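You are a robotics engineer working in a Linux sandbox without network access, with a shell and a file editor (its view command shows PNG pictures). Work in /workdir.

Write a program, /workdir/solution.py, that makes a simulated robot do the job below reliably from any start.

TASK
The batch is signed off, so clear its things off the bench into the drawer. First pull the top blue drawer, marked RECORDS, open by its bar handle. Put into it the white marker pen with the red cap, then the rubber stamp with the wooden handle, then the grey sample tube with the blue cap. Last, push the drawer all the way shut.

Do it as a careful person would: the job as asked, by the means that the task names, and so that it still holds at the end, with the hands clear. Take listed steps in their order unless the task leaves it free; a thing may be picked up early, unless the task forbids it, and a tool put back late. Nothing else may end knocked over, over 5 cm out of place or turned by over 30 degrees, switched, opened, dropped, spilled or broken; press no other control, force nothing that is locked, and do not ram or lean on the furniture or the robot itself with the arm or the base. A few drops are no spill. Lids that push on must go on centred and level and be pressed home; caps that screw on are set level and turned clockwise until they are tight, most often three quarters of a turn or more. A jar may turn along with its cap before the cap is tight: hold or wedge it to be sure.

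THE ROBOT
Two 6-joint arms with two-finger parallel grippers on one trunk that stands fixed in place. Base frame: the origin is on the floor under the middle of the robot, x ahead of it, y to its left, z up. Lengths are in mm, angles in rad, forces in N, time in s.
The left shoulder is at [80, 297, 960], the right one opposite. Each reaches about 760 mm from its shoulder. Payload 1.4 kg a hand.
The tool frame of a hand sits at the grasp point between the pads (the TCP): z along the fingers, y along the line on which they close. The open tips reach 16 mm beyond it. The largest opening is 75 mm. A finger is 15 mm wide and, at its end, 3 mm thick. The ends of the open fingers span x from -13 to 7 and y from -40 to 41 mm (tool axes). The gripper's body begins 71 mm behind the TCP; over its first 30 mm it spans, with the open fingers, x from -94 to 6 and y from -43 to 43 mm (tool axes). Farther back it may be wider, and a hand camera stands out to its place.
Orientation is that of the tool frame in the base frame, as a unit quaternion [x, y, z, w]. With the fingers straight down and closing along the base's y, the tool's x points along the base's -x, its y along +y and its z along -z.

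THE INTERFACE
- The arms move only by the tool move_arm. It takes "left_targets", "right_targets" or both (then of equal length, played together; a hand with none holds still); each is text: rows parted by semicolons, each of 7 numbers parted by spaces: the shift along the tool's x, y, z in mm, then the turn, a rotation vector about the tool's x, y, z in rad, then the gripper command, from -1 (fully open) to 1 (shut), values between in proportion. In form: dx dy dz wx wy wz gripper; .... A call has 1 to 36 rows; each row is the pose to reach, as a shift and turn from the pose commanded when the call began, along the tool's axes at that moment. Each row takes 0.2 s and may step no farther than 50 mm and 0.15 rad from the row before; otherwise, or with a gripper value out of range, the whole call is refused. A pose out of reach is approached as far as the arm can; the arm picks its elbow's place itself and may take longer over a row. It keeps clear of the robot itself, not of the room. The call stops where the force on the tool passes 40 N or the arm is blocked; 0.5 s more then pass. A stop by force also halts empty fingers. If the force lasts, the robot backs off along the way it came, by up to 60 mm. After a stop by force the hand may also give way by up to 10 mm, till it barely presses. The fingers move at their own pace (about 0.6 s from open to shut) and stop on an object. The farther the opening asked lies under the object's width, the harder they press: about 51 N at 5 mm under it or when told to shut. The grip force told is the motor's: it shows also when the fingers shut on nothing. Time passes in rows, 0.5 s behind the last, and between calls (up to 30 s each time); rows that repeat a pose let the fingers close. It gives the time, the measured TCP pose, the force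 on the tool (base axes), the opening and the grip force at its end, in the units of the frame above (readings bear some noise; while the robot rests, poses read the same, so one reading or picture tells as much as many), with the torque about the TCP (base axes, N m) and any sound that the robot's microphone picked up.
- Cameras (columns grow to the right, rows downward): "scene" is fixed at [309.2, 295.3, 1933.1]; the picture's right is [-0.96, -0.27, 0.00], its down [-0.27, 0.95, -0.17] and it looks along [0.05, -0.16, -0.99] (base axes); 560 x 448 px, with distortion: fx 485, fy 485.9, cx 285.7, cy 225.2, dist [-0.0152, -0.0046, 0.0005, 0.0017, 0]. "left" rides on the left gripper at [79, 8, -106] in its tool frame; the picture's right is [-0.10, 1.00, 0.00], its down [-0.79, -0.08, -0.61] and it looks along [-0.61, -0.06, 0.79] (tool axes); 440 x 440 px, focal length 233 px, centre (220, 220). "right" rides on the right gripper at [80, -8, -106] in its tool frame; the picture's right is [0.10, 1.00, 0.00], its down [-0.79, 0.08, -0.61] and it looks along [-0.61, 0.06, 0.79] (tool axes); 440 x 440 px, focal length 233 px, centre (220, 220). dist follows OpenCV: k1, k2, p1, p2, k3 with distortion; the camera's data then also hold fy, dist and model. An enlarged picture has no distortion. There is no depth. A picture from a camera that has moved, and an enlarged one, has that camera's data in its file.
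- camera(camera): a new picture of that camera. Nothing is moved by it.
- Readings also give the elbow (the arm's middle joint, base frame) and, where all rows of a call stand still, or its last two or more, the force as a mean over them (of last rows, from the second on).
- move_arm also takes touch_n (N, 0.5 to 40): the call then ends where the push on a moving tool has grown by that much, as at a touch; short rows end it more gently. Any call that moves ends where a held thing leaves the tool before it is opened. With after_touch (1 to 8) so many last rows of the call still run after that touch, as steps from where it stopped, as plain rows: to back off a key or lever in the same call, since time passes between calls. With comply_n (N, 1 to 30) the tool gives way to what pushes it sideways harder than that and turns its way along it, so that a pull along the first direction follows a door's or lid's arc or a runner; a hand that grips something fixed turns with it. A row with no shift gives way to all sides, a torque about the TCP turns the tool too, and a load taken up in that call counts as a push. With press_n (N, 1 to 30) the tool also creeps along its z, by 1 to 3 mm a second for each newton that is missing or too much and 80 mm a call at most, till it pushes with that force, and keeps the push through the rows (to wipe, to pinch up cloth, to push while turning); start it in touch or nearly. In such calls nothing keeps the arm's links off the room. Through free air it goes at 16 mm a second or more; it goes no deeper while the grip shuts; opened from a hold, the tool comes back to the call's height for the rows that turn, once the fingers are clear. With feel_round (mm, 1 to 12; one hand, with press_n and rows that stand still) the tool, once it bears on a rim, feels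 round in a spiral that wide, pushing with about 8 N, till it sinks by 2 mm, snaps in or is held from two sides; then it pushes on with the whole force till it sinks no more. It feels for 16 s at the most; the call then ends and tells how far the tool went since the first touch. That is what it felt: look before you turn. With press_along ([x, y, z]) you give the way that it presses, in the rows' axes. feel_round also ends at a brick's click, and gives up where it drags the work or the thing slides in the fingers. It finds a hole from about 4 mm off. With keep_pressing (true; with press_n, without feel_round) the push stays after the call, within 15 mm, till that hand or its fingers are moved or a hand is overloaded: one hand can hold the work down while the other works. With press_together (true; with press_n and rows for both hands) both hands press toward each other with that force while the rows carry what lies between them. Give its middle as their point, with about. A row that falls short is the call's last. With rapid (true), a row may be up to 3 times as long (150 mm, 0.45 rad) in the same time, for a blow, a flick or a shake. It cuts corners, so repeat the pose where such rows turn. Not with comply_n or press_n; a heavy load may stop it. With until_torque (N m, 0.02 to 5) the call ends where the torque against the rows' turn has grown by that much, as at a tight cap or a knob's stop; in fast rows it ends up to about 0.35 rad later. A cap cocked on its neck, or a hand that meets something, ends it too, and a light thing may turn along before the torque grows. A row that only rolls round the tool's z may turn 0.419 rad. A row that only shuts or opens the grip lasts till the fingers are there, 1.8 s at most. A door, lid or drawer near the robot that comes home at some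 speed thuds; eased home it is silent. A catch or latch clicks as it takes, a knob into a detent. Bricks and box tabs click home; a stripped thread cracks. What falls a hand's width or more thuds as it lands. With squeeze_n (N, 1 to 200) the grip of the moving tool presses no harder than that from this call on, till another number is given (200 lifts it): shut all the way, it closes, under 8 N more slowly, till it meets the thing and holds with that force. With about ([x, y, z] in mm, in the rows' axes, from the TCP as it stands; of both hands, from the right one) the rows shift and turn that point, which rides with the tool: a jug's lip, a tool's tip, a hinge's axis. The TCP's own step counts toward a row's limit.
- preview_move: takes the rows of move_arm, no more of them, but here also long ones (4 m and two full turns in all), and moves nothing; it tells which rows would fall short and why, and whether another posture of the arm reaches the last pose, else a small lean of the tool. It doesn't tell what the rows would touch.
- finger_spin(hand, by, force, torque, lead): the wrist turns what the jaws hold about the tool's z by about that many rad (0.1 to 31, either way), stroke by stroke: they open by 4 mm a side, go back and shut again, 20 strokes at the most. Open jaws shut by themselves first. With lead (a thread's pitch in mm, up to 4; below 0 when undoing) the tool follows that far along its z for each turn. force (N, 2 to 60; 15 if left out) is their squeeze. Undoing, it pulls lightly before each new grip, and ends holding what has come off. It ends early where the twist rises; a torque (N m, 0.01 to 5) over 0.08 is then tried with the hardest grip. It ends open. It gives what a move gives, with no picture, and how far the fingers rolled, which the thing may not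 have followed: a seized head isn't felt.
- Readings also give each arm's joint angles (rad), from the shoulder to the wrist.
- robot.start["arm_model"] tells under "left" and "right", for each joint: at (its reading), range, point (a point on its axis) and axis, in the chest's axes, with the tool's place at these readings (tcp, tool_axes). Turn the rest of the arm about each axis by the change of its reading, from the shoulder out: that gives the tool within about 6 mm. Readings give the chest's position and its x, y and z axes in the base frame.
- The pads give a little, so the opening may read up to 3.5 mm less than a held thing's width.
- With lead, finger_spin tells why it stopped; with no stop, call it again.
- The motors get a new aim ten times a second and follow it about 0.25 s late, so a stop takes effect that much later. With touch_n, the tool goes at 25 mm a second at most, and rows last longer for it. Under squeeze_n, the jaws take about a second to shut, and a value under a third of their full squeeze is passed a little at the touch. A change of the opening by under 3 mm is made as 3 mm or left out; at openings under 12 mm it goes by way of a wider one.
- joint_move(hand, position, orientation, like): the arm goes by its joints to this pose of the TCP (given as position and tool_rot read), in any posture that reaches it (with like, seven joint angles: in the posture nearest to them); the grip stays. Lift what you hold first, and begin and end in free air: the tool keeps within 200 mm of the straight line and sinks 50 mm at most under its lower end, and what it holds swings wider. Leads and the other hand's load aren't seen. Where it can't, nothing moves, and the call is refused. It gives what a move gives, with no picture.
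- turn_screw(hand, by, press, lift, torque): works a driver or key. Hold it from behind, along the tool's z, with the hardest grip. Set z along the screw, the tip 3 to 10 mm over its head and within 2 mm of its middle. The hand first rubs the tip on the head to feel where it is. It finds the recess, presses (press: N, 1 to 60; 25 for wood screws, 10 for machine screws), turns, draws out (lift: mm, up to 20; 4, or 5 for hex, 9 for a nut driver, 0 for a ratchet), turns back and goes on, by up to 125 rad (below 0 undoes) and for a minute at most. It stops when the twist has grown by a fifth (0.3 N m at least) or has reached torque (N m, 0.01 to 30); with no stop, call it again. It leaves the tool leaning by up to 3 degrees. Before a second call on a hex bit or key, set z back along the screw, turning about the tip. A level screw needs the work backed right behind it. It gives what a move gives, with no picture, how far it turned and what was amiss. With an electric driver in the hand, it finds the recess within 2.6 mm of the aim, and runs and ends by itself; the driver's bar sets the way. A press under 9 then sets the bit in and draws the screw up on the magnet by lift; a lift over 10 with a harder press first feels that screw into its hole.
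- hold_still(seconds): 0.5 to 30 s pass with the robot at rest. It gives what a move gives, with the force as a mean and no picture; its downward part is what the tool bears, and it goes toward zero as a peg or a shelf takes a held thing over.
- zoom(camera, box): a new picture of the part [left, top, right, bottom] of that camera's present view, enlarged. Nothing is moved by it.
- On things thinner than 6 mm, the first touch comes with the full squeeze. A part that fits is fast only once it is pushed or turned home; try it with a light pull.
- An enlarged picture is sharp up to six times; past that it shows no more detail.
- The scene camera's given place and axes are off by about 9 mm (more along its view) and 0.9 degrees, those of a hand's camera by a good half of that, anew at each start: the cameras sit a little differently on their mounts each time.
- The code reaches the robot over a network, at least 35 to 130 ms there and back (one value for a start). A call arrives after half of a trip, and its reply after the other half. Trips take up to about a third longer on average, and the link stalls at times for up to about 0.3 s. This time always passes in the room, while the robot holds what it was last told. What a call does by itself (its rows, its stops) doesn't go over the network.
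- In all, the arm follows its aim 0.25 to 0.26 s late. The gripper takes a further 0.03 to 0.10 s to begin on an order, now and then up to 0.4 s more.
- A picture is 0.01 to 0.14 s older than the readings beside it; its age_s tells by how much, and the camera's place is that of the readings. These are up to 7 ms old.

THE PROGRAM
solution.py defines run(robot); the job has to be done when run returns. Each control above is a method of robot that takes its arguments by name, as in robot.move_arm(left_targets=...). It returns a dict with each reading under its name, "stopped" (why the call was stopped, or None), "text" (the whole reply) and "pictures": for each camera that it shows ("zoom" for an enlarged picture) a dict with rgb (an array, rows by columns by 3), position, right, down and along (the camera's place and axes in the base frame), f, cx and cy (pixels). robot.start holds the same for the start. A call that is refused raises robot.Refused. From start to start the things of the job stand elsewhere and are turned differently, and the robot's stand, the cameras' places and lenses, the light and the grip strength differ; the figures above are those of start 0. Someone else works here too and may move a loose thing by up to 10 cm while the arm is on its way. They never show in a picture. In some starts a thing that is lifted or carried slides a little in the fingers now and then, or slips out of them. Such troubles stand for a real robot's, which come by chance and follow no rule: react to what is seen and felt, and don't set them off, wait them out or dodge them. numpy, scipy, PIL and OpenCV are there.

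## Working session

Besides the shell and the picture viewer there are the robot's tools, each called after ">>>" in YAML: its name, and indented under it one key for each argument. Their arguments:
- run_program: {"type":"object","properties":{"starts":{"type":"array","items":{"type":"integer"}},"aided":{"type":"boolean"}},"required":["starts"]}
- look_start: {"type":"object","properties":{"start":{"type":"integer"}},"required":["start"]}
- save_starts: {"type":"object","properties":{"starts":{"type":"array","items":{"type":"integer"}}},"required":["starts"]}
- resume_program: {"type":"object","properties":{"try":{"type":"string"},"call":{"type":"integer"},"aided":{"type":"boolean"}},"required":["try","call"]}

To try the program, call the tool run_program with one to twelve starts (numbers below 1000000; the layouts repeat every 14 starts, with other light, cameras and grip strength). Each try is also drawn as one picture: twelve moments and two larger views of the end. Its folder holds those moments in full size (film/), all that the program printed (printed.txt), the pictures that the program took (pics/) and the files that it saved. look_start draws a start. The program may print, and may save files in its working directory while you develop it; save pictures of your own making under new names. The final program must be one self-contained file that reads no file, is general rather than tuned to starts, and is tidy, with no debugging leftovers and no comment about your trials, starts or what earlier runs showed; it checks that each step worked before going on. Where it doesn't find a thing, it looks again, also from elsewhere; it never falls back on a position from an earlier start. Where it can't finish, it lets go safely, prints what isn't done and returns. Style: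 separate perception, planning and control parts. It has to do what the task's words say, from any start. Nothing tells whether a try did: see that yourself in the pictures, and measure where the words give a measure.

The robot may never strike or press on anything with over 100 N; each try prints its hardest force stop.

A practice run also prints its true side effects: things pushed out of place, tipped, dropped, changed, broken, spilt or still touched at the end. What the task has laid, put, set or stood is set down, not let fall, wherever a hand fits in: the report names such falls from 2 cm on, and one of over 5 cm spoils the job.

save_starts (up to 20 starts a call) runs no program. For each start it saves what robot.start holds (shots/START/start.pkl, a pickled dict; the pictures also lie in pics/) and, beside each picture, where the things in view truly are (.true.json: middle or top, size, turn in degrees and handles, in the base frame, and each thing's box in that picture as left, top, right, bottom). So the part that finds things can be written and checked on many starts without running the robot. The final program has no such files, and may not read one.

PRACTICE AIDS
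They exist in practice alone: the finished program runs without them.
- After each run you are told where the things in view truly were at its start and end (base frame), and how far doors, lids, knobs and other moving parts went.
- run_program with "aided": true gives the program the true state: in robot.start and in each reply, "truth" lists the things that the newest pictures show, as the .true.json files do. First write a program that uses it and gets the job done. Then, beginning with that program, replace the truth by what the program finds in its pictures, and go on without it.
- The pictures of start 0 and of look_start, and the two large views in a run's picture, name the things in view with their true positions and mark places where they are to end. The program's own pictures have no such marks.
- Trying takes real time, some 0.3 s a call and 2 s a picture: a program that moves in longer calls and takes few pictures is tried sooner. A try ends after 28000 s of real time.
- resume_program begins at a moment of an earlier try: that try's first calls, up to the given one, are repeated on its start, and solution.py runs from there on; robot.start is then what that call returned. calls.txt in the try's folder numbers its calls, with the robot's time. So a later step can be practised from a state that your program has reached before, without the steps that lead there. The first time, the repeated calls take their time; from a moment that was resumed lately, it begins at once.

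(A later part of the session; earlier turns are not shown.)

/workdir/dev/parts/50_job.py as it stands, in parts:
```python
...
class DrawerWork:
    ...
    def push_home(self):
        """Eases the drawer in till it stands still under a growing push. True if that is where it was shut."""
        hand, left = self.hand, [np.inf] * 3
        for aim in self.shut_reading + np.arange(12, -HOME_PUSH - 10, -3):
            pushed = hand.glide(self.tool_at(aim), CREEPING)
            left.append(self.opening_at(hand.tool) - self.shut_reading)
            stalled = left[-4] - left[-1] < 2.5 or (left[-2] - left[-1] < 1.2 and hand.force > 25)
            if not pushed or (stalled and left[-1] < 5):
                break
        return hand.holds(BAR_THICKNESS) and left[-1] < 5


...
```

```bash
cd /workdir; sed -i 's/and hand.force > 25)/and hand.force > 22)/' dev/parts/50_job.py; dev/build.sh final; wc -l solution.py; cat dev/parts/10_models.py
```

```text
1926 solution.py
1926 solution.py
"""Clear a marker pen, a rubber stamp and a sample tube off a bench into its top drawer.

The file has five parts: models, perception, planning, control and the job itself.
Lengths are in mm and angles in rad; a pose is a 4 x 4 matrix, and most functions
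take stacks of poses or postures as well as single ones.
"""
from contextlib import suppress
from copy import copy
from dataclasses import dataclass, field, replace
from functools import cached_property, partial
from itertools import product
from typing import Callable

import cv2
import numpy as np
from numpy.lib.stride_tricks import sliding_window_view
from numpy.linalg import inv, norm
from scipy.ndimage import uniform_filter1d
from scipy.optimize import approx_fprime, least_squares
from scipy.sparse.csgraph import dijkstra
from scipy.spatial.distance import cdist
from scipy.spatial.transform import Rotation

# ======================================================================================
# Models: geometry, the arms, the furniture and the three things
# ======================================================================================

X, Y, Z = 0, 1, 2
DEG = np.pi / 180
NO_BALLS = np.zeros((0, 4))  # a ball is a row of x, y, z and radius


def identity(shape):
    return np.zeros(shape + (4, 4)) + np.eye(4)


def shift(x=0.0, y=0.0, z=0.0):
    pose = identity(np.broadcast(x, y, z).shape)
    pose[..., 0, 3], pose[..., 1, 3], pose[..., 2, 3] = x, y, z
    return pose


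def turn(axis, angle):
    i, j = (axis + 1) % 3, (axis + 2) % 3
    pose = identity(np.shape(angle))
    pose[..., i, i] = pose[..., j, j] = np.cos(angle)
    pose[..., j, i] = np.sin(angle)
    pose[..., i, j] = -np.sin(angle)
    return pose


def apply(pose, points):
    return points @ np.swapaxes(pose[..., :3, :3], -1, -2) + pose[..., None, :3, 3]


def place(pose):
    return pose[..., :3, 3]


def unit(vector):
    return vector / norm(vector, axis=-1, keepdims=True)


def rotation_vector(pose):
    return Rotation.from_matrix(pose[..., :3, :3]).as_rotvec()


def nudged(pose, offset, rotation):
    """The pose shifted, and turned about its own origin, along the outer frame's axes."""
    result = shift(*offset) @ pose
    result[:3, :3] = Rotation.from_rotvec(rotation).as_matrix() @ pose[:3, :3]
    return result


def combinations(*values):
    return [grid.ravel() for grid in np.meshgrid(*values, indexing="ij")]


def grid_points(x, y, z):
    return np.stack(np.broadcast_arrays(x, y, z), -1)


def balls_along(start, end, radius, count):
    return np.c_[np.linspace(start, end, count), np.full(count, radius)]


def moved_balls(pose, balls):
    centres = apply(pose, balls[:, :3])
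    return np.concatenate([centres, np.broadcast_to(balls[:, 3:], centres.shape[:-1] + (1,))], -1)


def box_distance(points, boxes):
    nearest = np.full(points.shape[:-1], 1e4, np.float32)
    axes = np.moveaxis(points, -1, 0).astype(np.float32, order="C")
    for box in np.asarray(boxes, np.float32):
        x, y, z = (np.maximum(box[2 * i] - axes[i], axes[i] - box[2 * i + 1]) for i in range(3))
        outside = np.sqrt(np.maximum(x, 0) ** 2 + np.maximum(y, 0) ** 2 + np.maximum(z, 0) ** 2)
        nearest = np.minimum(nearest, outside + np.minimum(np.maximum(np.maximum(x, y), z), 0))
    return nearest


def ball_distance(points, balls):
    if not len(balls):
        return np.full(points.shape[:-1], 1e4)
    return (cdist(points.reshape(-1, 3), balls[:, :3]) - balls[:, 3]).min(1).reshape(points.shape[:-1])


POINTING_DOWN = turn(Y, np.pi)
WIDEST_GAP = 75.0
JOINT_LOW = np.array([-2.583, -1.536, 0.48, -1.536, 0.035, -2.059])  # the elbow is kept bent
JOINT_HIGH = np.array([3.019, 2.059, 3.054, 1.536, 3.107, 2.059])
# Sections through a finger, from tip to root: tool z, least and greatest tool x, thickness.
FINGER_SECTIONS = ((16, -12, 5, 3), (0, -26, 5, 7), (-17, -39, 5, 12), (-34, -53, 5, 17), (-62, -92, 5, 25))


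def finger_corners(gap, side):
    return np.array([(x, side * (gap / 2 + y), z) for z, low, high, thick in FINGER_SECTIONS
                     for x in (low, high) for y in (0, thick)])


def finger_balls(gap):
    rows = []
    for count, (z, low, high, thick) in zip((2, 3, 3, 3, 4), FINGER_SECTIONS):
        r = max(thick / 2, 3)
        for y in (-(gap + thick) / 2, (gap + thick) / 2):
            rows.append(balls_along((low + r, y, min(z, 13)), (high - r, y, min(z, 13)), r, count))
    return np.concatenate(rows)


class ArmModel:
    """Kinematics and shape of one arm. Postures are motor readings; `errors` holds what the hand camera
    has shown about how the true arm differs from them: six joint offsets and a shift of the foot."""

    UPPER_ARM, FOREARM, WRIST, HAND = 264.0, (245.0, 0.0, 60.0), 74.0, (44.0, 0.0, 166.3)

    def __init__(self, side, mount):
        self.side, self.sign = side, 1 if side == "left" else -1
        self.mount = mount  # the hand camera in the tool frame
        self.foot = np.array([60.0, 300.0 * self.sign, 960.0])
        self.errors = np.zeros(9)
        rail = [balls_along((x, -31, -79), (x, 31, -79), 15, 3) for x in (-9, -32, -56, -79)]
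        motor = balls_along((-44, 0, -115), (-44, 0, -175), 32, 3)
        stalk = balls_along((0, 4 * self.sign, -124), (70, 8 * self.sign, -124), 8, 5)
        self.hand_balls = np.concatenate(rail + [motor, stalk, [(99, 8 * self.sign, -121, 22)]])

    def links(self, posture, errors=None):
        errors = self.errors if errors is None else errors
        q = np.moveaxis(posture + errors[:6], -1, 0)
        base = shift(*(self.foot + errors[6:])) @ turn(Z, -self.sign * q[0])
        upper = base @ shift(20) @ turn(Y, q[1])
        fore = upper @ shift(z=self.UPPER_ARM) @ turn(Y, q[2] - np.pi / 2)
        wrist = fore @ shift(*self.FOREARM) @ turn(Y, q[3])
        roll = wrist @ shift(self.WRIST) @ turn(Z, self.sign * (q[4] - np.pi / 2)) @ turn(X, -self.sign * q[5])
        return upper, fore, wrist, roll @ (turn(Y, np.pi / 2) @ shift(*self.HAND))

    def tool(self, posture, errors=None):
        return self.links(posture, errors)[-1]

    def solve(self, tool):
        """The posture that gives a tool pose; NaN where it is too far away."""
        centre = place(tool @ shift(*-np.array(self.HAND))) - self.foot - self.errors[6:]
        heading = np.arctan2(centre[..., 1], centre[..., 0])
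        m = turn(Z, -heading) @ tool @ turn(Y, -np.pi / 2)
        pitch = np.arctan2(-m[..., 2, 0], m[..., 0, 0])
        yaw = np.arcsin(np.clip(m[..., 1, 0], -1, 1))
        roll = np.arctan2(-m[..., 1, 2], m[..., 1, 1])
        out = norm(centre[..., :2], axis=-1) - 20 - self.WRIST * np.cos(pitch)
        up = centre[..., 2] + self.WRIST * np.sin(pitch)
        a, b = self.UPPER_ARM, norm(self.FOREARM)
        cosine = (out ** 2 + up ** 2 - a * a - b * b) / (2 * a * b)
        bend = np.arccos(np.where(abs(cosine) < 1, cosine, np.nan))
        shoulder = np.arctan2(out, up) - np.arctan2(b * np.sin(bend), a + b * np.cos(bend))
        elbow = bend + np.arctan2(self.FOREARM[2], self.FOREARM[0])
        return np.stack([-self.sign * heading, shoulder, elbow, pitch - shoulder - elbow + np.pi / 2,
                         np.pi / 2 + self.sign * yaw, -self.sign * roll], -1) - self.errors[:6]

    def body_balls(self, posture):
        """Balls that cover the upper arm, the forearm with the wrist, and the hand; and the tool pose."""
        upper, fore, wrist, tool = self.links(posture)
        fore_balls = np.r_[[(0, 0, 0, 46)], balls_along((30, 0, 50), (245, 0, 60), 40, 5)]
        wrist_balls = np.array([(30, 0, 15, 42), (74, 0, 60, 42)], float)
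        return (moved_balls(upper, balls_along((0, 0, 90), (0, 0, 210), 32, 3)),
                np.concatenate([moved_balls(fore, fore_balls), moved_balls(wrist, wrist_balls)], -2),
                moved_balls(tool, self.hand_balls), tool)


def joint_room(posture):
    """How far a posture is from the nearest joint limit; negative if it cannot be taken."""
    return np.nan_to_num(np.minimum(posture - JOINT_LOW, JOINT_HIGH - posture), nan=-1.0).min(-1)


# Boxes are (x from, x to, y from, y to, z from, z to). The robot's own are in the base frame.
ROBOT_BOXES = np.array([(-65, 175, -415, 415, 860, 893), (-70, 110, -70, 70, 0, 860),
                        (-65, -5, -30, 30, 893, 1420), (-150, 130, -150, 150, 1420, 1750)], float)

# The bench frame lies on the floor under the middle of the shut drawer's bar, which is in line
# with the bench's front edge: x runs into the bench and y along it to the left.
BENCH_TOP, BENCH_RIGHT_END, FREE_DEPTH = 850.0, -380.0, 300.0
BAR_HEIGHTS, BAR_HALF_LENGTH, BAR_THICKNESS = (742.0, 621.0), 107.0, 12.0
DRAWER_FLOOR, DRAWER_HALF_WIDTH = 677.0, 260.0
FRONT_FACE, FRONT_BACK, FRONT_HALF_WIDTH, FRONT_TOP = 36.0, 58.0, 290.0, 782.0
WORKTOP = (0, 750, BENCH_RIGHT_END, 2000, 818, BENCH_TOP)
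CABINETS = (FRONT_FACE, 750, BENCH_RIGHT_END, 2000, 0, 818)
LOWER_BARS = (-8, 40, -115, 115, 0, 630)
DOOR_HANDLES = (-8, 40, 600, 1000, 0, 818)
INSTRUMENTS = (FREE_DEPTH, 750, -55, 2000, BENCH_TOP, 1010)
BACK_ROW = (480, 750, -55, 2000, BENCH_TOP, 1400)
CONTROL_BOX = (128, 750, -385, -50, BENCH_TOP, 1200)
SIDE_TABLE = (-20, 750, -1300, BENCH_RIGHT_END, 0, 1200)
FURNITURE = (WORKTOP, CABINETS, LOWER_BARS, DOOR_HANDLES, INSTRUMENTS, BACK_ROW, CONTROL_BOX, SIDE_TABLE)
OVER_THE_THINGS = (-20, FREE_DEPTH, BENCH_RIGHT_END, 2000, BENCH_TOP, 948)
UNEXPLORED_BENCH = ((-20, 750, -3000, 3000, 0, 948), (128, 750, -3000, 3000, 0, 1200))


def lathe(*profile):
    """Points round the z axis for (z, radius) pairs."""
    angle = np.arange(24) * 15 * DEG
    return np.concatenate([np.c_[r * np.cos(angle), r * np.sin(angle), np.full(24, z)] for z, r in profile])


def bevelled_block(half_x, half_y, low, high, bevel):
    half = np.array([half_x, half_y, (high - low) / 2]) - bevel
    corner = half + bevel * unit(np.array(combinations(*[[0.0, 1.0]] * 3)).T[1:])
    return np.concatenate([corner * s for s in np.array(combinations(*[[-1, 1]] * 3)).T]) + (0, 0, (low + high) / 2)


@dataclass(frozen=True, eq=False)
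class Kind:
    """The shape of a thing, in a frame whose z is its long axis."""
    name: str
    colour: str
    parts: tuple          # convex point sets that together make its coloured portion
    plain: tuple          # convex point sets of other colours, which hide the coloured ones behind them
    labels: tuple         # the same, for places that may or may not bear a label
    balls: np.ndarray     # cover for keeping clear of it
    rests: tuple          # its poses on a level surface at height 0
    standing_grip: tuple  # height and width where it is taken when it stands
    lying_grip: tuple     # the middle, half length and width of the stretch where it is taken when it lies


ON_ITS_SIDE = turn(Y, np.pi / 2)
MARKER = Kind(
    "marker pen", "red",
    (lathe((18, 9.5), (64.5, 9.5), (67.5, 7.4)), lathe((-67.5, 7.6), (-66.5, 8.3), (-61.5, 8.3))),
    (lathe((-61.5, 8.6), (18, 9)),), (),
    balls_along((0, 0, -58), (0, 0, 58), 10, 9),
    (shift(z=8.8) @ ON_ITS_SIDE,), (), (0, 48, 17))
STAMP = Kind(
    "rubber stamp", "wood",
    (bevelled_block(31, 16, 4.5, 18.5, 4), lathe((18.5, 8.5), (36.5, 6.6)),
     lathe((36.5, 6.6), (54.4, 13.4), (59.5, 15.1), (67.8, 14.5), (72, 11.8), (78, 0.5))),
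    (), tuple(bevelled_block(25, 0.5, 4, 15, 0.5) + (0, y, 0) for y in (-16.5, 16.5)),
    np.r_[balls_along((-18, 0, 8), (18, 0, 8), 18, 3), [(0, 0, 36, 10), (0, 0, 63, 15.5)]],
    (np.eye(4), shift(z=16) @ ON_ITS_SIDE @ turn(Z, np.pi / 2), shift(z=31) @ turn(Y, 107 * DEG)),
    (63, 30), (60, 0, 30))
TUBE = Kind(
    "sample tube", "blue",
    (lathe((83, 16.4), (96.5, 16.4), (97, 15.9)),),
    (lathe((0, 14), (83, 14)),), (),
    balls_along((0, 0, 12), (0, 0, 85), 17, 5),
    (np.eye(4), shift(z=14) @ turn(Y, 88.5 * DEG)),
    (89, 32.5), (52, 12, 28))
KINDS = (MARKER, STAMP, TUBE)


def stands(pose):
    return pose[2, 2] > 0.8


def on_bench(pose):
    return pose[Z, 3] > BENCH_TOP - 50


def heading_of(pose):
    """The turn about the vertical that brings a rest pose to this pose."""
    direction = pose[:3, X] if stands(pose) else pose[:3, Z]
    return np.arctan2(direction[1], direction[0])


def rest_of(kind, pose):
    level = turn(Z, -heading_of(pose)) @ pose
    return max(kind.rests, key=lambda rest: 3 * rest[2, 2] * level[2, 2] + 3 * rest[0, 2] * level[0, 2]
               + abs(rest[2, 0] * level[2, 0]) + abs(rest[2, 1] * level[2, 1]))


def middle_of(kind, pose):
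    return apply(pose, kind.balls[:, :3]).mean(-2)


def drawer_boxes(opening):
    """The drawer's floor, its bar, its front and its sides."""
    back, side = FRONT_BACK - opening, DRAWER_HALF_WIDTH
    return ((back, 60, -side, side, 650, DRAWER_FLOOR),
            (-7 - opening, FRONT_FACE - opening, -114, 114, BAR_HEIGHTS[0] - 7, BAR_HEIGHTS[0] + 7),
            (FRONT_FACE - opening, back, -FRONT_HALF_WIDTH, FRONT_HALF_WIDTH, 650, FRONT_TOP),
            (back, 60, side, side + 20, 650, 775), (back, 60, -side - 20, -side, 650, 775))


class World:
    """What is known of the room: the bench frame, how far the drawer is out and where the things are."""

    def __init__(self):
        self.bench = None
        self.drawer_found = False
        self.opening = 0.0
        self.things = {}
        self.anchors = {}  # where each thing was first seen since it last moved
        self.handled = set()  # the things that may have fallen over
        self.vain_tools = []  # the poses in which a thing could not be taken or set down

    def put(self, kind, pose, anchored=False):
        self.things[kind] = pose
        if not anchored:
            self.anchors[kind] = pose

    def forget(self, kind):
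        self.things.pop(kind, None)
        self.anchors.pop(kind, None)

    def without(self, *kinds):
        world = copy(self)
        world.things = {kind: pose for kind, pose in self.things.items() if kind not in kinds}
        return world

    def beneath(self, kind, pose):
        """Where a thing comes to rest if it sinks straight down from a pose."""
        level = BENCH_TOP if self.local(middle_of(kind, pose))[0] > -5 else DRAWER_FLOOR
        return shift(*place(pose)[:2], level) @ turn(Z, heading_of(pose)) @ rest_of(kind, pose)

    def local(self, points):
        return apply(inv(self.bench), np.reshape(points, (-1, 3))).reshape(np.shape(points))

    def furniture(self):
        return FURNITURE + drawer_boxes(self.opening) if self.drawer_found else UNEXPLORED_BENCH

    def supports(self, pose):
        """The furniture that a thing at this pose rests on."""
        return (WORKTOP, CABINETS) if on_bench(pose) else drawer_boxes(self.opening)[:1]

    def bench_inset(self, points):
        """How far points lie within the free part of the bench, seen from above."""
        x, y, _ = np.moveaxis(self.local(points), -1, 0)
        inset = np.minimum(x, FREE_DEPTH + 30 - x)
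        if not self.drawer_found:
            return inset
        return np.minimum.reduce([inset, y - BENCH_RIGHT_END, np.maximum(y - CONTROL_BOX[3], CONTROL_BOX[0] - x)])

    def drawer_inset(self, points):
        x, y, _ = np.moveaxis(self.local(points), -1, 0)
        return np.minimum.reduce([x - FRONT_BACK + self.opening, 120 - x, DRAWER_HALF_WIDTH - abs(y)])

    def inset(self, points):
        return np.maximum(self.bench_inset(points), self.drawer_inset(points))

    def open_to_view(self, point, eye):
        """Whether a point in the drawer can be seen past the edge of the worktop."""
        point, eye = self.local(np.array([point, eye]))
        return eye[Z] < BENCH_TOP or point[X] + (eye - point)[X] * (BENCH_TOP - point[Z]) / (eye - point)[Z] < 20

    def in_drawer(self, kind):
        return kind in self.things and not on_bench(self.things[kind])

    def work_spots(self):
        """Points on the bench and in the open drawer, and its front's right end."""
        x, y = combinations((-250, -100, 60, 220), np.arange(-200, 701, 150))
        spots = np.c_[x, y, np.where(x < 0, DRAWER_FLOOR, BENCH_TOP)][(x > 0) | (y < DRAWER_HALF_WIDTH)]
        return apply(self.bench, np.r_[spots, [(FRONT_FACE - self.opening, -FRONT_HALF_WIDTH, FRONT_TOP)]])

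    def search_spots(self):
        """Where to look for a lost thing, the likeliest places first."""
        spots = [(-self.opening / 2 + 25, y, DRAWER_FLOOR) for y in (150, 0, -150)]
        spots += [(x, y, BENCH_TOP) for y in (350, 550, 150, 750, -50, -250) for x in (70, 220) if y > 0 or x < 100]
        return apply(self.bench, np.array(spots))

    def thing_balls(self, kinds):
        return np.concatenate([NO_BALLS] + [moved_balls(self.things[k], k.balls) for k in kinds])
```

```bash
cd /workdir; cat dev/parts/20_perception.py
```

```text
# ======================================================================================
# Perception: the bench edge, the drawer's bars, the things and the hand's own fingertips
# ======================================================================================

# The outline of an open finger as the hand camera sees it, in the tool frame.
FINGER_OUTLINE = np.array([(-33, 38.4, -17), (-22, 38.4, 0), (-9.5, 38.4, 16), (5, 38.4, 16), (5, 40, 16),
                           (5, 43, 0), (5, 45.5, -12), (5, 50.5, -24)])


@dataclass(frozen=True, eq=False)
class Picture:
    """A picture without distortion. `camera` gives its pose for a vector of `doubts` unit-sized errors."""
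    rgb: np.ndarray
    focal: np.ndarray
    centre: np.ndarray
    camera: Callable
    doubts: int = 0
    covered: np.ndarray = False  # where the hand hides the room

    @classmethod
    def from_reply(cls, data):
        focal, centre = np.array([data["f"], data.get("fy", data["f"])]), np.array([data["cx"], data["cy"]]) - 0.5
        rgb = np.ascontiguousarray(data["rgb"])
        if data.get("dist") is not None:
            matrix = np.array([[focal[0], 0, centre[0]], [0, focal[1], centre[1]], [0, 0, 1]])
            rgb = cv2.undistort(rgb, matrix, np.array(data["dist"], float))
        pose = shift(*data["position"])
        pose[:3, :3] = Rotation.from_matrix(np.c_[data["right"], data["down"], data["along"]]).as_matrix()
        return cls(rgb, focal, centre, lambda errors: pose)

    @property
    def pose(self):
        return self.camera(np.zeros(self.doubts))

    def pixels(self, seen):
        """Where points given in the camera frame show."""
        return seen[..., :2] / np.maximum(seen[..., 2:], 5) * self.focal + self.centre

    def project(self, points):
        return self.pixels(apply(inv(self.pose), points))

    def rays(self, pixels):
        return np.c_[(pixels - self.centre) / self.focal, np.ones(len(pixels))]

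    def on_level(self, pixel, height):
        ray = self.pose[:3, :3] @ self.rays(np.array([pixel]))[0]
        return place(self.pose) + ray * (height - self.pose[2, 3]) / min(ray[2], -0.01)

    def sample(self, image, points, outside=0.0):
        where = self.project(points).astype(np.float32)
        return cv2.remap(image.astype(np.float32), where[..., 0], where[..., 1], cv2.INTER_LINEAR, borderValue=outside)

    def fill(self, pixel_sets):
        mask = np.zeros(self.rgb.shape[:2], np.uint8)
        for pixels in pixel_sets:
            hull = cv2.convexHull(np.clip(pixels, -2000, 2000).astype(np.float32))
            cv2.fillConvexPoly(mask, np.round(hull * 16).astype(np.int32), 1, shift=4)
        return mask > 0

    @cached_property
    def free(self):
        free = np.zeros(self.rgb.shape[:2], bool)
        free[3:-3, 3:-3] = True
        return free & ~np.asarray(self.covered)

    @cached_property
    def log_rgb(self):
        return np.log(cv2.GaussianBlur(self.rgb.astype(np.float32), (0, 0), 0.8) + 6)

    @cached_property
    def chroma(self):
        """The log ratios of red and of blue to green, with the room's grey as the zero."""
        green = self.log_rgb[..., 1]
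        a, b = self.log_rgb[..., 0] - green, self.log_rgb[..., 2] - green
        grey = (abs(a) < 0.2) & (abs(b + 0.07) < 0.22) & (b - a < 0.17) & (green > np.percentile(green, 40))
        return (a - np.median(a[grey]), b - np.median(b[grey])) if grey.any() else (a, b)

    @cached_property
    def colours(self):
        a, b = self.chroma
        return {"red": (a > 0.36) & (b > -0.45 * a),
                "wood": (a - b > 0.33) & (a > 0.1) & (-b > 0.55 * a) & (-b < 2.4 * a),
                "blue": (b - a > 0.42) & (b > 0.25),
                "cabinet": cv2.GaussianBlur(b - a, (0, 0), 0.8) > 0.15}


def grown(mask, by):
    return cv2.dilate(mask.astype(np.uint8), cv2.getStructuringElement(cv2.MORPH_ELLIPSE, (2 * by + 1,) * 2)) > 0


def shrunk(mask):
    return ~grown(~mask, 1)


def middle_pixel(mask):
    moments = cv2.moments(mask.view(np.uint8))
    return np.array([moments["m10"], moments["m01"]]) / moments["m00"]


def edge_points(mask, free):
    """The points between pixels where a mask ends."""
    y1, x1 = np.nonzero((mask[:, 1:] != mask[:, :-1]) & free[:, 1:] & free[:, :-1])
    y2, x2 = np.nonzero((mask[1:] != mask[:-1]) & free[1:] & free[:-1])
    return np.r_[np.c_[x1 + 0.5, y1], np.c_[x2, y2 + 0.5]]


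def thinned(edges, count):
    """Some of the edge points. The stride is odd, as the two sides of an outline come in turns."""
    return edges[::len(edges) // count | 1]


def softened(misfit, scale=1.0):
    """Residuals that grow only with the root of a large misfit."""
    return misfit / (1 + (misfit / scale) ** 2) ** 0.25


def edge_residuals(misfit, bleed):
    """Residuals for an outline's misfits in pixels. A long outline counts as 30 points, and it may lie about
    `bleed` inside or outside all round, as blur and threshold have it."""
    all_round = np.clip(misfit, -4 * bleed, 4 * bleed).mean()
    return np.r_[softened(misfit - all_round) * np.sqrt(30 / max(len(misfit), 30)), all_round / bleed]


@dataclass(frozen=True)
class Fit:
    pose: np.ndarray
    errors: np.ndarray      # of the camera, in units of its doubts
    covariance: np.ndarray  # of these errors
    cost: float
    anchored: bool = False  # the thing is where it was first seen


def fit_level_pose(picture, residuals, guess, leash, errors=0.0, anchor=None):
    """Slides and turns a pose on its level, and corrects the camera, till the residuals (a function of the
    pose in the camera frame) are least. `leash` tells how sure x, y and heading are, round the anchor."""
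    n = picture.doubts
    frame = shift(*place(guess)) @ turn(Z, heading_of(guess))
    in_frame = inv(frame) @ guess
    start, expected = np.zeros(n + 3), np.zeros(n + 3)
    start[:n] = errors
    if anchor is not None:
        expected[n:n + 2] = place(inv(frame) @ anchor)[:2] / leash[:2]

    def pose_for(x):
        dx, dy, angle = x[n:] * leash
        return frame @ shift(dx, dy) @ turn(Z, angle) @ in_frame

    def all_residuals(x):
        return np.r_[x - expected, residuals(inv(picture.camera(x[:n])) @ pose_for(x))]

    found = least_squares(all_residuals, start, lambda x: approx_fprime(x, all_residuals, 1e-3), ftol=1e-3, max_nfev=30)
    return Fit(pose_for(found.x), found.x[:n], inv(found.jac.T @ found.jac)[:n, :n], found.cost)


def find_bench(picture):
    """The bench frame, up to a shift along the edge, from the longest step from dark floor to bright top."""
    along, out = np.arange(-900, 900, 6.0), np.arange(280, 900, 3.0)
    grid = grid_points(out[:, None], along, BENCH_TOP)
    brightness = np.where(picture.free & picture.rgb.any(-1), picture.log_rgb[..., 1], np.nan)

    def best_line(heading):
        image = picture.sample(brightness, apply(turn(Z, heading), grid), np.nan)
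        step = np.nan_to_num(np.clip(image[4:] - image[:-4], -0.3, 0.3)).sum(1)
        row = np.argmax(step)
        near = np.arange(max(row - 3, 0), min(row + 4, len(step)))
        return step[row], heading, np.average(out[near + 2], weights=np.maximum(step[near], 1e-6) ** 3)

    coarse = max(map(best_line, np.arange(-150, 150, 1.0) * DEG))[1]
    strength, heading, distance = max(map(best_line, coarse + np.arange(-1, 1, 0.1) * DEG))
    return turn(Z, heading) @ shift(distance) if strength > 10 else None


def find_drawer_offset(picture, world):
    """How far along the bench the open drawer lies from where it is thought to be, by the right end of
    its blue front, or else the left one; 0 if neither shows."""
    x, y = FRONT_FACE - world.opening + np.arange(-20, 41, 3.0), np.arange(-90, 91, 2.0)
    a, b = picture.chroma
    for way in (-1, 1):
        grid = apply(world.bench, grid_points(x[:, None], way * (FRONT_HALF_WIDTH + y), FRONT_TOP))
        blue = picture.sample(np.where(picture.free, b - a, np.nan), grid, np.nan)
        blue = sliding_window_view(blue, (4, 6)).mean((2, 3))
        row = np.argmax(np.nan_to_num(blue[:, :20]).mean(1))
        step = np.nan_to_num(blue[row, :-6] - blue[row, 6:])
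        end = np.argmax(step) + 6
        sight_line = np.linspace(grid[row + 2, end], place(picture.pose), 80)
        if step.max() > 0.1 and box_distance(sight_line, ROBOT_BOXES[:3]).min() > 0:
            return way * y[end]
    return 0.0


def outline_distance(pixels, points):
    """Signed distance of points from the convex outline round some pixels."""
    hull = pixels[cv2.convexHull(pixels.astype(np.float32), returnPoints=False)[:, 0]]
    side = np.roll(hull, -1, 0) - hull
    normal = side[:, ::-1] * (1, -1) / (norm(side, axis=1, keepdims=True) + 1e-9)
    return (points @ normal.T - np.sum(hull * normal, 1)).max(1)


def same_place(kind, pose, other, within):
    return norm(middle_of(kind, pose) - middle_of(kind, other)) < within and stands(pose) == stands(other)


class ThingFinder:
    """Finds one thing in one picture, by fitting its outline to the patches of its colour.
    `seen` stands for a pose of the thing in the camera frame."""

    def __init__(self, picture, world, kind):
        self.picture, self.world, self.kind = picture, world, kind
        self.known, self.to_camera = world.things.get(kind), inv(picture.pose)
        mask = (picture.colours[kind.colour] & picture.free).astype(np.uint8)
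        mask = cv2.morphologyEx(mask, cv2.MORPH_CLOSE, np.ones((3, 3), np.uint8))
        outlines = sorted(cv2.findContours(mask, cv2.RETR_EXTERNAL, cv2.CHAIN_APPROX_NONE)[0], key=cv2.contourArea)
        patches = [cv2.drawContours(np.zeros_like(mask), [outline], 0, 1, -1) > 0 for outline in outlines[:-25:-1]]
        self.patches = np.array([patch for patch in patches if patch.sum() >= 5], bool).reshape(-1, *mask.shape)
        self.middles = np.reshape([middle_pixel(patch) for patch in self.patches], (-1, 2))
        behind_others = np.zeros_like(mask)
        for *centre, radius in moved_balls(self.to_camera, world.thing_balls(set(world.things) - {kind})):
            if centre[2] > 20:
                pixel = picture.pixels(np.array(centre)).astype(int).tolist()
                cv2.circle(behind_others, pixel, int((radius + 4) * picture.focal[0] / centre[2]), 1, -1)
        self.free = picture.free & ((mask > 0) | (behind_others == 0))

    def find(self):
        """The Fit, or None. The place where the thing was last is tried first; elsewhere more of it must show."""
        best, best_quality = None, 0.75
        if self.known is not None:
            fit, quality = self.refine(self.known, expected=True)
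            if quality > 0.8 and same_place(self.kind, fit.pose, self.known, 70):
                return fit
        for patch, pixel in zip(self.patches[:5], self.middles):
            for guess in self.guesses(patch, pixel):
                fit, quality = self.refine(guess, expected=False)
                if quality > best_quality:
                    best, best_quality = fit, quality
                if quality > 0.95:
                    break
        return best

    def likely_pixels(self):
        """The middles of the patches that might be the thing, the nearest to where it was first."""
        pixels = [pixel for patch, pixel in zip(self.patches, self.middles) if self.rest_poses(patch, pixel)]
        if self.known is None:
            return pixels
        return sorted(pixels, key=lambda pixel: norm(pixel - self.picture.project(place(self.known)[None])[0]))

    def outlines(self, seen):
        return [self.picture.pixels(apply(seen, part)) for part in self.kind.parts]

    def in_front(self, covers, part, seen):
        """The outlines of those covers that lie on the camera's side of a part."""
        eye = -place(seen) @ seen[:3, :3]
        joints = [np.clip(cover.mean(0), part.min(0), part.max(0)) for cover in covers]
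        return [self.picture.pixels(apply(seen, cover)) for cover, joint in zip(covers, joints)
                if (eye - joint) @ (cover.mean(0) - joint) > 0]

    def bare_areas(self, seen):
        """Where the picture should show each coloured part."""
        kind, fill = self.kind, self.picture.fill
        return [fill([outline]) & self.free & ~fill(self.in_front(kind.plain + kind.labels, part, seen))
                for part, outline in zip(kind.parts, self.outlines(seen))]

    def misfit(self, edges, seen):
        """How far each edge point lies outside the outline."""
        misfit = np.inf
        for part, outline in zip(self.kind.parts, self.outlines(seen)):
            hidden = [-outline_distance(cover, edges) for cover in self.in_front(self.kind.plain, part, seen)]
            misfit = np.minimum(misfit, np.max([outline_distance(outline, edges)] + hidden, 0))
        for label in self.in_front(self.kind.labels, self.kind.parts[0], seen):
            misfit = np.where(outline_distance(label, edges) < 1.5, np.maximum(misfit, 0), misfit)
        return misfit

    def patches_near(self, seen, reach):
        """The mask of all patches whose middles lie within so many mm of the coloured parts."""
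        apart = np.min([outline_distance(outline, self.middles) for outline in self.outlines(seen)], 0)
        return self.patches[apart < reach * self.picture.focal[0] / norm(place(seen))].any(0)

    def centred(self, pose, mask):
        """The pose, slid on its level so that what shows of the thing has the same middle as the mask."""
        model = np.any(self.bare_areas(self.to_camera @ pose), 0)
        if not (model.any() and mask.any()):
            return pose
        height = apply(pose, np.concatenate(self.kind.parts))[:, 2].mean()
        expected, found = (self.picture.on_level(middle_pixel(area), height) for area in (model, mask))
        return shift(*np.clip(found - expected, -40, 40)[:2]) @ pose

    def may_rest(self, pose, slack):
        """Whether the thing could be seen resting at a pose, with so much doubt about the edges."""
        world, middle = self.world, middle_of(self.kind, pose)
        if on_bench(pose):
            return world.bench_inset(middle) > -slack
        return (self.kind in world.handled and world.drawer_inset(middle) > -slack
                and world.open_to_view(middle - slack / 2 * world.bench[:3, X], place(self.picture.pose)))

    def rest_poses(self, patch, pixel):
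        """For each way to rest, on the bench or in the drawer, that might give this patch: poses all round."""
        picture, result = self.picture, []
        coloured = np.concatenate(self.kind.parts[:1] if self.kind is MARKER else self.kind.parts)
        rests = self.kind.rests if self.kind in self.world.handled else self.kind.rests[:1]
        for level, rest in product((BENCH_TOP, DRAWER_FLOOR), rests):
            middle = apply(rest, (coloured.min(0) + coloured.max(0))[None] / 2)[0]
            spot = picture.on_level(pixel, level + middle[Z])
            poses = shift(*spot[:2], level) @ turn(Z, np.arange(24) * 15 * DEG) @ shift(*-middle[:2]) @ rest
            area = picture.fill(self.outlines(self.to_camera @ poses[0])).sum()
            possible = any(self.may_rest(pose, 50 if picture.doubts else 20) for pose in poses[::6])
            if possible and 0.25 < patch.sum() / max(area, 1) < 2.5:
                result.append(poses)
        return result

    def guesses(self, patch, pixel):
        """The likeliest poses for a patch."""
        def likeness(pose):
            mask = self.patches_near(self.to_camera @ pose, 18)
            model = np.any(self.bare_areas(self.to_camera @ self.centred(pose, mask)), 0)
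            return np.count_nonzero(model & mask) / max(np.count_nonzero(model | mask), 1) * mask.sum() / patch.sum()

        peaks = []
        for poses in self.rest_poses(patch, pixel):
            score = np.array([likeness(pose) for pose in poses])
            peak = (score >= np.roll(score, 1)) & (score >= np.roll(score, -1)) & (score > 0.3)
            peaks += sorted(zip(score[peak], poses[peak]), key=lambda item: -item[0])[:3]
        return [pose for _, pose in sorted(peaks, key=lambda item: -item[0])[:5]]

    def refine(self, guess, expected):
        """The Fit from a first guess, and its quality (1 at best)."""
        picture, mask = self.picture, self.patches_near(self.to_camera @ guess, 28 if expected else 18)
        edges = thinned(edge_points(mask, self.free), 110)
        if len(edges) < 25:
            return None, 0.0

        def residuals(seen):
            return edge_residuals(self.misfit(edges, seen), 0.5)

        fit = fit_level_pose(picture, residuals, self.centred(guess, mask), (60, 60, 1))
        fitting = abs(self.misfit(edges, inv(picture.camera(fit.errors)) @ fit.pose)) < 4
        if fitting.mean() < 0.6:
            return None, 0.0
        edges = edges[fitting]
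        fit = fit_level_pose(picture, residuals, fit.pose, (60, 60, 1), fit.errors)
        anchor = self.world.anchors.get(self.kind)
        if picture.doubts and anchor is not None and same_place(self.kind, fit.pose, anchor, 70):
            unmoved = fit_level_pose(picture, residuals, fit.pose, (4, 4, 1), fit.errors, anchor)
            fit = replace(unmoved, anchored=True) if unmoved.cost < fit.cost + 7 else fit
        if not self.may_rest(fit.pose, 20) or fit.errors @ fit.errors > 22:
            return None, 0.0
        fallen = self.kind.standing_grip and not stands(fit.pose)
        overlap = self.overlap(inv(picture.camera(fit.errors)) @ fit.pose, expected)
        return fit, overlap - fit.cost / 250 - 0.05 * bool(fallen)

    def overlap(self, seen, expected):
        """How well the patches and the thing's coloured parts cover each other, where the picture shows them.
        It has to show about half of the thing and, where that isn't expected, some of each part."""
        outlines, bare, mask = self.outlines(seen), self.bare_areas(seen), self.patches_near(seen, 6)
        whole = np.array([cv2.contourArea(cv2.convexHull(outline.astype(np.float32))) for outline in outlines])
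        areas = [self.picture.fill([outline]) & self.free for outline in outlines]
        shown = np.sum(areas, (1, 2))
        colourless = any(area.sum() > 12 and (area & grown(mask, 1)).sum() < 0.25 * area.sum()
                         for area in (map(shrunk, bare) if expected else bare))
        if colourless or shown.sum() < 0.45 * whole.sum() or (not expected and np.any(shown < 0.4 * whole)):
            return 0.0
        core = shrunk(np.any(bare, 0))
        return 1 - ((core & ~mask).sum() + (mask & ~grown(np.any(areas, 0), 1)).sum()) / max(core.sum(), 1)


class FingertipFinder:
    """Finds how far the hand camera sits from its given place, by the outline of the open fingers."""

    def __init__(self, mount):
        self.given = mount
        self.shifts = np.array(combinations(*[np.arange(-15, 15.1, 1.2)] * 3)).T
        self.evidence = np.zeros(len(self.shifts))
        corners = np.array([FINGER_OUTLINE * (1, side, 1) for side in (-1, 1)])
        self.points = np.linspace(corners[:, :-1], corners[:, 1:], 9)[1::2].reshape(-1, 3)
        self.tangents = np.tile(np.diff(corners, axis=1).reshape(-1, 3), (4, 1))

    def add(self, picture):
        """Takes in one more picture and gives the camera's mount."""
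        to_camera = inv(self.given)
        tangent = unit(picture.pixels(apply(to_camera, self.points + 0.01 * self.tangents))
                       - picture.pixels(apply(to_camera, self.points)))
        where = picture.pixels(apply(to_camera, self.points - self.shifts[:, None])).astype(np.float32)
        by_x, by_y = (cv2.remap(slope, where[..., 0], where[..., 1], cv2.INTER_LINEAR)
                      for slope in np.gradient(picture.log_rgb, axis=(1, 0)))
        self.evidence += np.sqrt(norm(by_x * tangent[:, 1:] - by_y * tangent[:, :1], axis=-1)).mean(1)
        merit = self.evidence / self.evidence.max() - (norm(self.shifts, axis=1) / 22) ** 4
        weights = np.maximum(merit - merit.max() + 0.03, 0)
        weights[norm(self.shifts - self.shifts[np.argmax(merit)], axis=1) > 4] = 0
        return shift(*np.average(self.shifts, 0, weights)) @ self.given


def hidden_by_hand(picture, mount, gap):
    outline = FINGER_OUTLINE + (0, (gap - WIDEST_GAP) / 2, 0)
    tip, root = outline[:7], np.r_[outline[[0, 6, 7]], finger_corners(gap, 1)[-4:]]
    body = np.array(combinations((-94, 8), (-52, 52), (-60, -95))).T
    parts = [part * (1, side, 1) for part in (tip, root) for side in (-1, 1)] + [body]
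    covered = grown(picture.fill(picture.pixels(apply(inv(mount), part)) for part in parts), 5)
    covered[int(0.7 * len(covered)):] = True
    return covered


class HandCamera:
    """Prepares an arm's pictures and keeps the arm's model true to them, as a Kalman filter does."""

    FIRST_DOUBT = np.r_[np.array([2.0, 2.5, 3.0, 4.0, 2.5, 2.5]) * DEG, 12, 12, 5]

    def __init__(self, arm):
        self.arm = arm
        self.fingertips = FingertipFinder(arm.mount)
        self.root = np.diag(self.FIRST_DOUBT)
        self.posture = None

    def picture(self, data, posture, gap):
        picture = Picture.from_reply(data)
        if gap > WIDEST_GAP - 2:
            self.arm.mount = self.fingertips.add(picture)
        moved = 0.0 if self.posture is None else min(norm(posture - self.posture), 2.0)
        drift = self.FIRST_DOUBT * (0.07 + 0.25 * moved)
        self.root = np.linalg.cholesky(self.root @ self.root.T + np.diag(drift ** 2))
        self.posture = posture
        return replace(picture, camera=self.pose, doubts=9, covered=hidden_by_hand(picture, self.arm.mount, gap))

    def pose(self, errors):
        return self.arm.tool(self.posture, self.arm.errors + self.root @ errors) @ self.arm.mount

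    def learn(self, fit):
        self.arm.errors = self.arm.errors + self.root @ fit.errors
        self.root = self.root @ np.linalg.cholesky(fit.covariance)


class BarFinder:
    """Finds the bars of the top two drawers: long grey ridges on blue, with no blue over the top one.
    The picture is unfolded onto the bars' plane, once for each of some slopes that they may seem to have."""

    SLOPES = np.arange(-0.21, 0.22, 0.015)
    LEAST_RIDGE = 0.22

    def __init__(self, picture, bench, span):
        self.picture, self.bench, self.span = picture, bench, span
        self.y, self.z = np.arange(-span - 200, span + 200, 3.0), np.arange(380, 990, 2.5)
        self.camera = inv(bench) @ picture.pose
        self.pivot = np.clip(self.camera[Y, 3], -span, span)
        mask = np.where(picture.free, picture.colours["cabinet"], np.nan)
        self.blue = np.array([picture.sample(mask, self.plane(slope), np.nan) for slope in self.SLOPES])
        flanks = np.minimum(np.roll(self.blue, 6, 1), np.roll(self.blue, -6, 1))
        self.ridge = np.nan_to_num(flanks - self.blue).clip(0)
        self.long_ridge = uniform_filter1d(self.ridge, 64, axis=2, mode="constant")

    def plane(self, slope):
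        return apply(self.bench, grid_points(0, self.y, self.z[:, None] + slope * (self.y - self.pivot)))

    def find(self):
        """The Fit of the bench frame, within `span` to either side of where it is thought to be; or None."""
        drop = abs(self.z - BAR_HEIGHTS[0])
        over = uniform_filter1d(uniform_filter1d(np.nan_to_num(self.blue), 64, axis=2), 16, axis=1)
        merit = self.long_ridge - 2 * np.roll(over, -48, 1) - drop[:, None] / 600
        merit[:, drop > 95] = -1
        merit[:, :, abs(self.y) > self.span + 60] = -1
        _, top_row, column = np.unravel_index(np.argmax(merit), merit.shape)
        if merit.max() < self.LEAST_RIDGE:
            return None
        sides, ends = [], []
        for height, within in zip(BAR_HEIGHTS, (1, 35)):
            near = abs(self.z - self.z[top_row] - height + BAR_HEIGHTS[0]) < within
            strength = self.long_ridge[:, :, column] * near
            if strength.max() >= self.LEAST_RIDGE:
                tilt, row = np.unravel_index(np.argmax(strength), strength.shape)
                line = np.nan_to_num(self.blue[tilt, row], nan=-1)
                first, last = longest_run(uniform_filter1d(self.ridge[tilt, row], 9) > 0.3, line)
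                sides.append(self.side_rays(tilt, row, first, last, height))
                ends += self.end_rays(tilt, row, first, last, line)
        return fit_bars(self.picture, self.bench, np.concatenate(sides), np.reshape(ends, (-1, 4)), self.span)

    def side_rays(self, tilt, row, first, last, height):
        """Rays that graze the straight part of a bar, each with the bar's height and the side."""
        rays = self.picture.rays(edge_points(self.picture.colours["cabinet"], self.picture.free))
        _, y, z = plane_hits(self.camera, rays).T
        above = z - self.z[row] - self.SLOPES[tilt] * (y - self.pivot)
        low, high = np.clip((self.y[first] + 25, self.y[last] - 25), -self.span - 55, self.span + 55)
        own = thinned(np.flatnonzero((abs(above) < 15) & (y > low) & (y < high)), 60)
        return np.c_[rays[own], np.full(len(own), height), np.sign(above[own])]

    def end_rays(self, tilt, row, first, last, line):
        """Rays to those ends of a bar that have blue beyond them, each with the way that it points."""
        ends = []
        for end, way in ((first, -1), (last, 1)):
            beyond = line[np.clip(end + way * np.arange(2, 9), 0, len(line) - 1)]
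            if beyond.min() >= 0 and beyond.mean() > 0.7:
                pixel = self.picture.project(self.plane(self.SLOPES[tilt])[None, row, end])
                ends.append((*self.picture.rays(pixel)[0], way))
        return ends


def plane_hits(camera, rays):
    """Where rays of a camera, posed in the bench frame, meet the plane of the bars."""
    ways = rays @ camera[:3, :3].T
    return place(camera) - ways * camera[0, 3] / np.maximum(ways[:, :1], 1e-3)


def longest_run(ridge, blue):
    """The first and last index of the longest stretch of ridge, carried on for as long as it is not blue."""
    bounds = np.flatnonzero(np.diff(np.r_[0, ridge, 0])).reshape(-1, 2)
    middle = int(bounds[np.argmax(np.diff(bounds))].mean()) if len(bounds) else 0
    stops = np.flatnonzero((uniform_filter1d(blue.clip(0), 3) > 0.6) | (blue < 0))
    return stops[stops < middle].max(initial=-1) + 1, stops[stops > middle].min(initial=len(blue)) - 1


def fit_bars(picture, bench, sides, ends, span):
    """Fits the bench frame to rays that graze the bars and to rays that meet their ends. Gives a Fit or None."""
    def side_misfit(seen):
        camera = inv(seen)
        ways = sides[:, :3] @ camera[:3, :3].T
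        to_bar = np.c_[np.full(len(sides), -camera[0, 3]), sides[:, 3] - camera[2, 3]]
        passing = (to_bar[:, 0] * ways[:, 2] - to_bar[:, 1] * ways[:, 0]) / norm(ways[:, ::2], axis=1)
        return (passing * sides[:, 4] - BAR_THICKNESS / 2) / norm(to_bar, axis=1) * picture.focal[0]

    def residuals(seen):
        end_misfit = plane_hits(inv(seen), ends[:, :3])[:, 1] - ends[:, 3] * BAR_HALF_LENGTH
        return np.r_[edge_residuals(side_misfit(seen), 1.0), softened(end_misfit / 5)]

    searching = span > 100
    if len(sides) < 30 or (searching and len(set(ends[:, 3])) < 2):
        return None
    fit = fit_level_pose(picture, residuals, bench, (4, span, 0.012) if searching else (1, 6, 0.004))
    misfit = side_misfit(inv(picture.camera(fit.errors)) @ fit.pose)
    return fit if np.median(abs(misfit - np.median(misfit))) < 1.3 and fit.errors @ fit.errors < 40 else None
```

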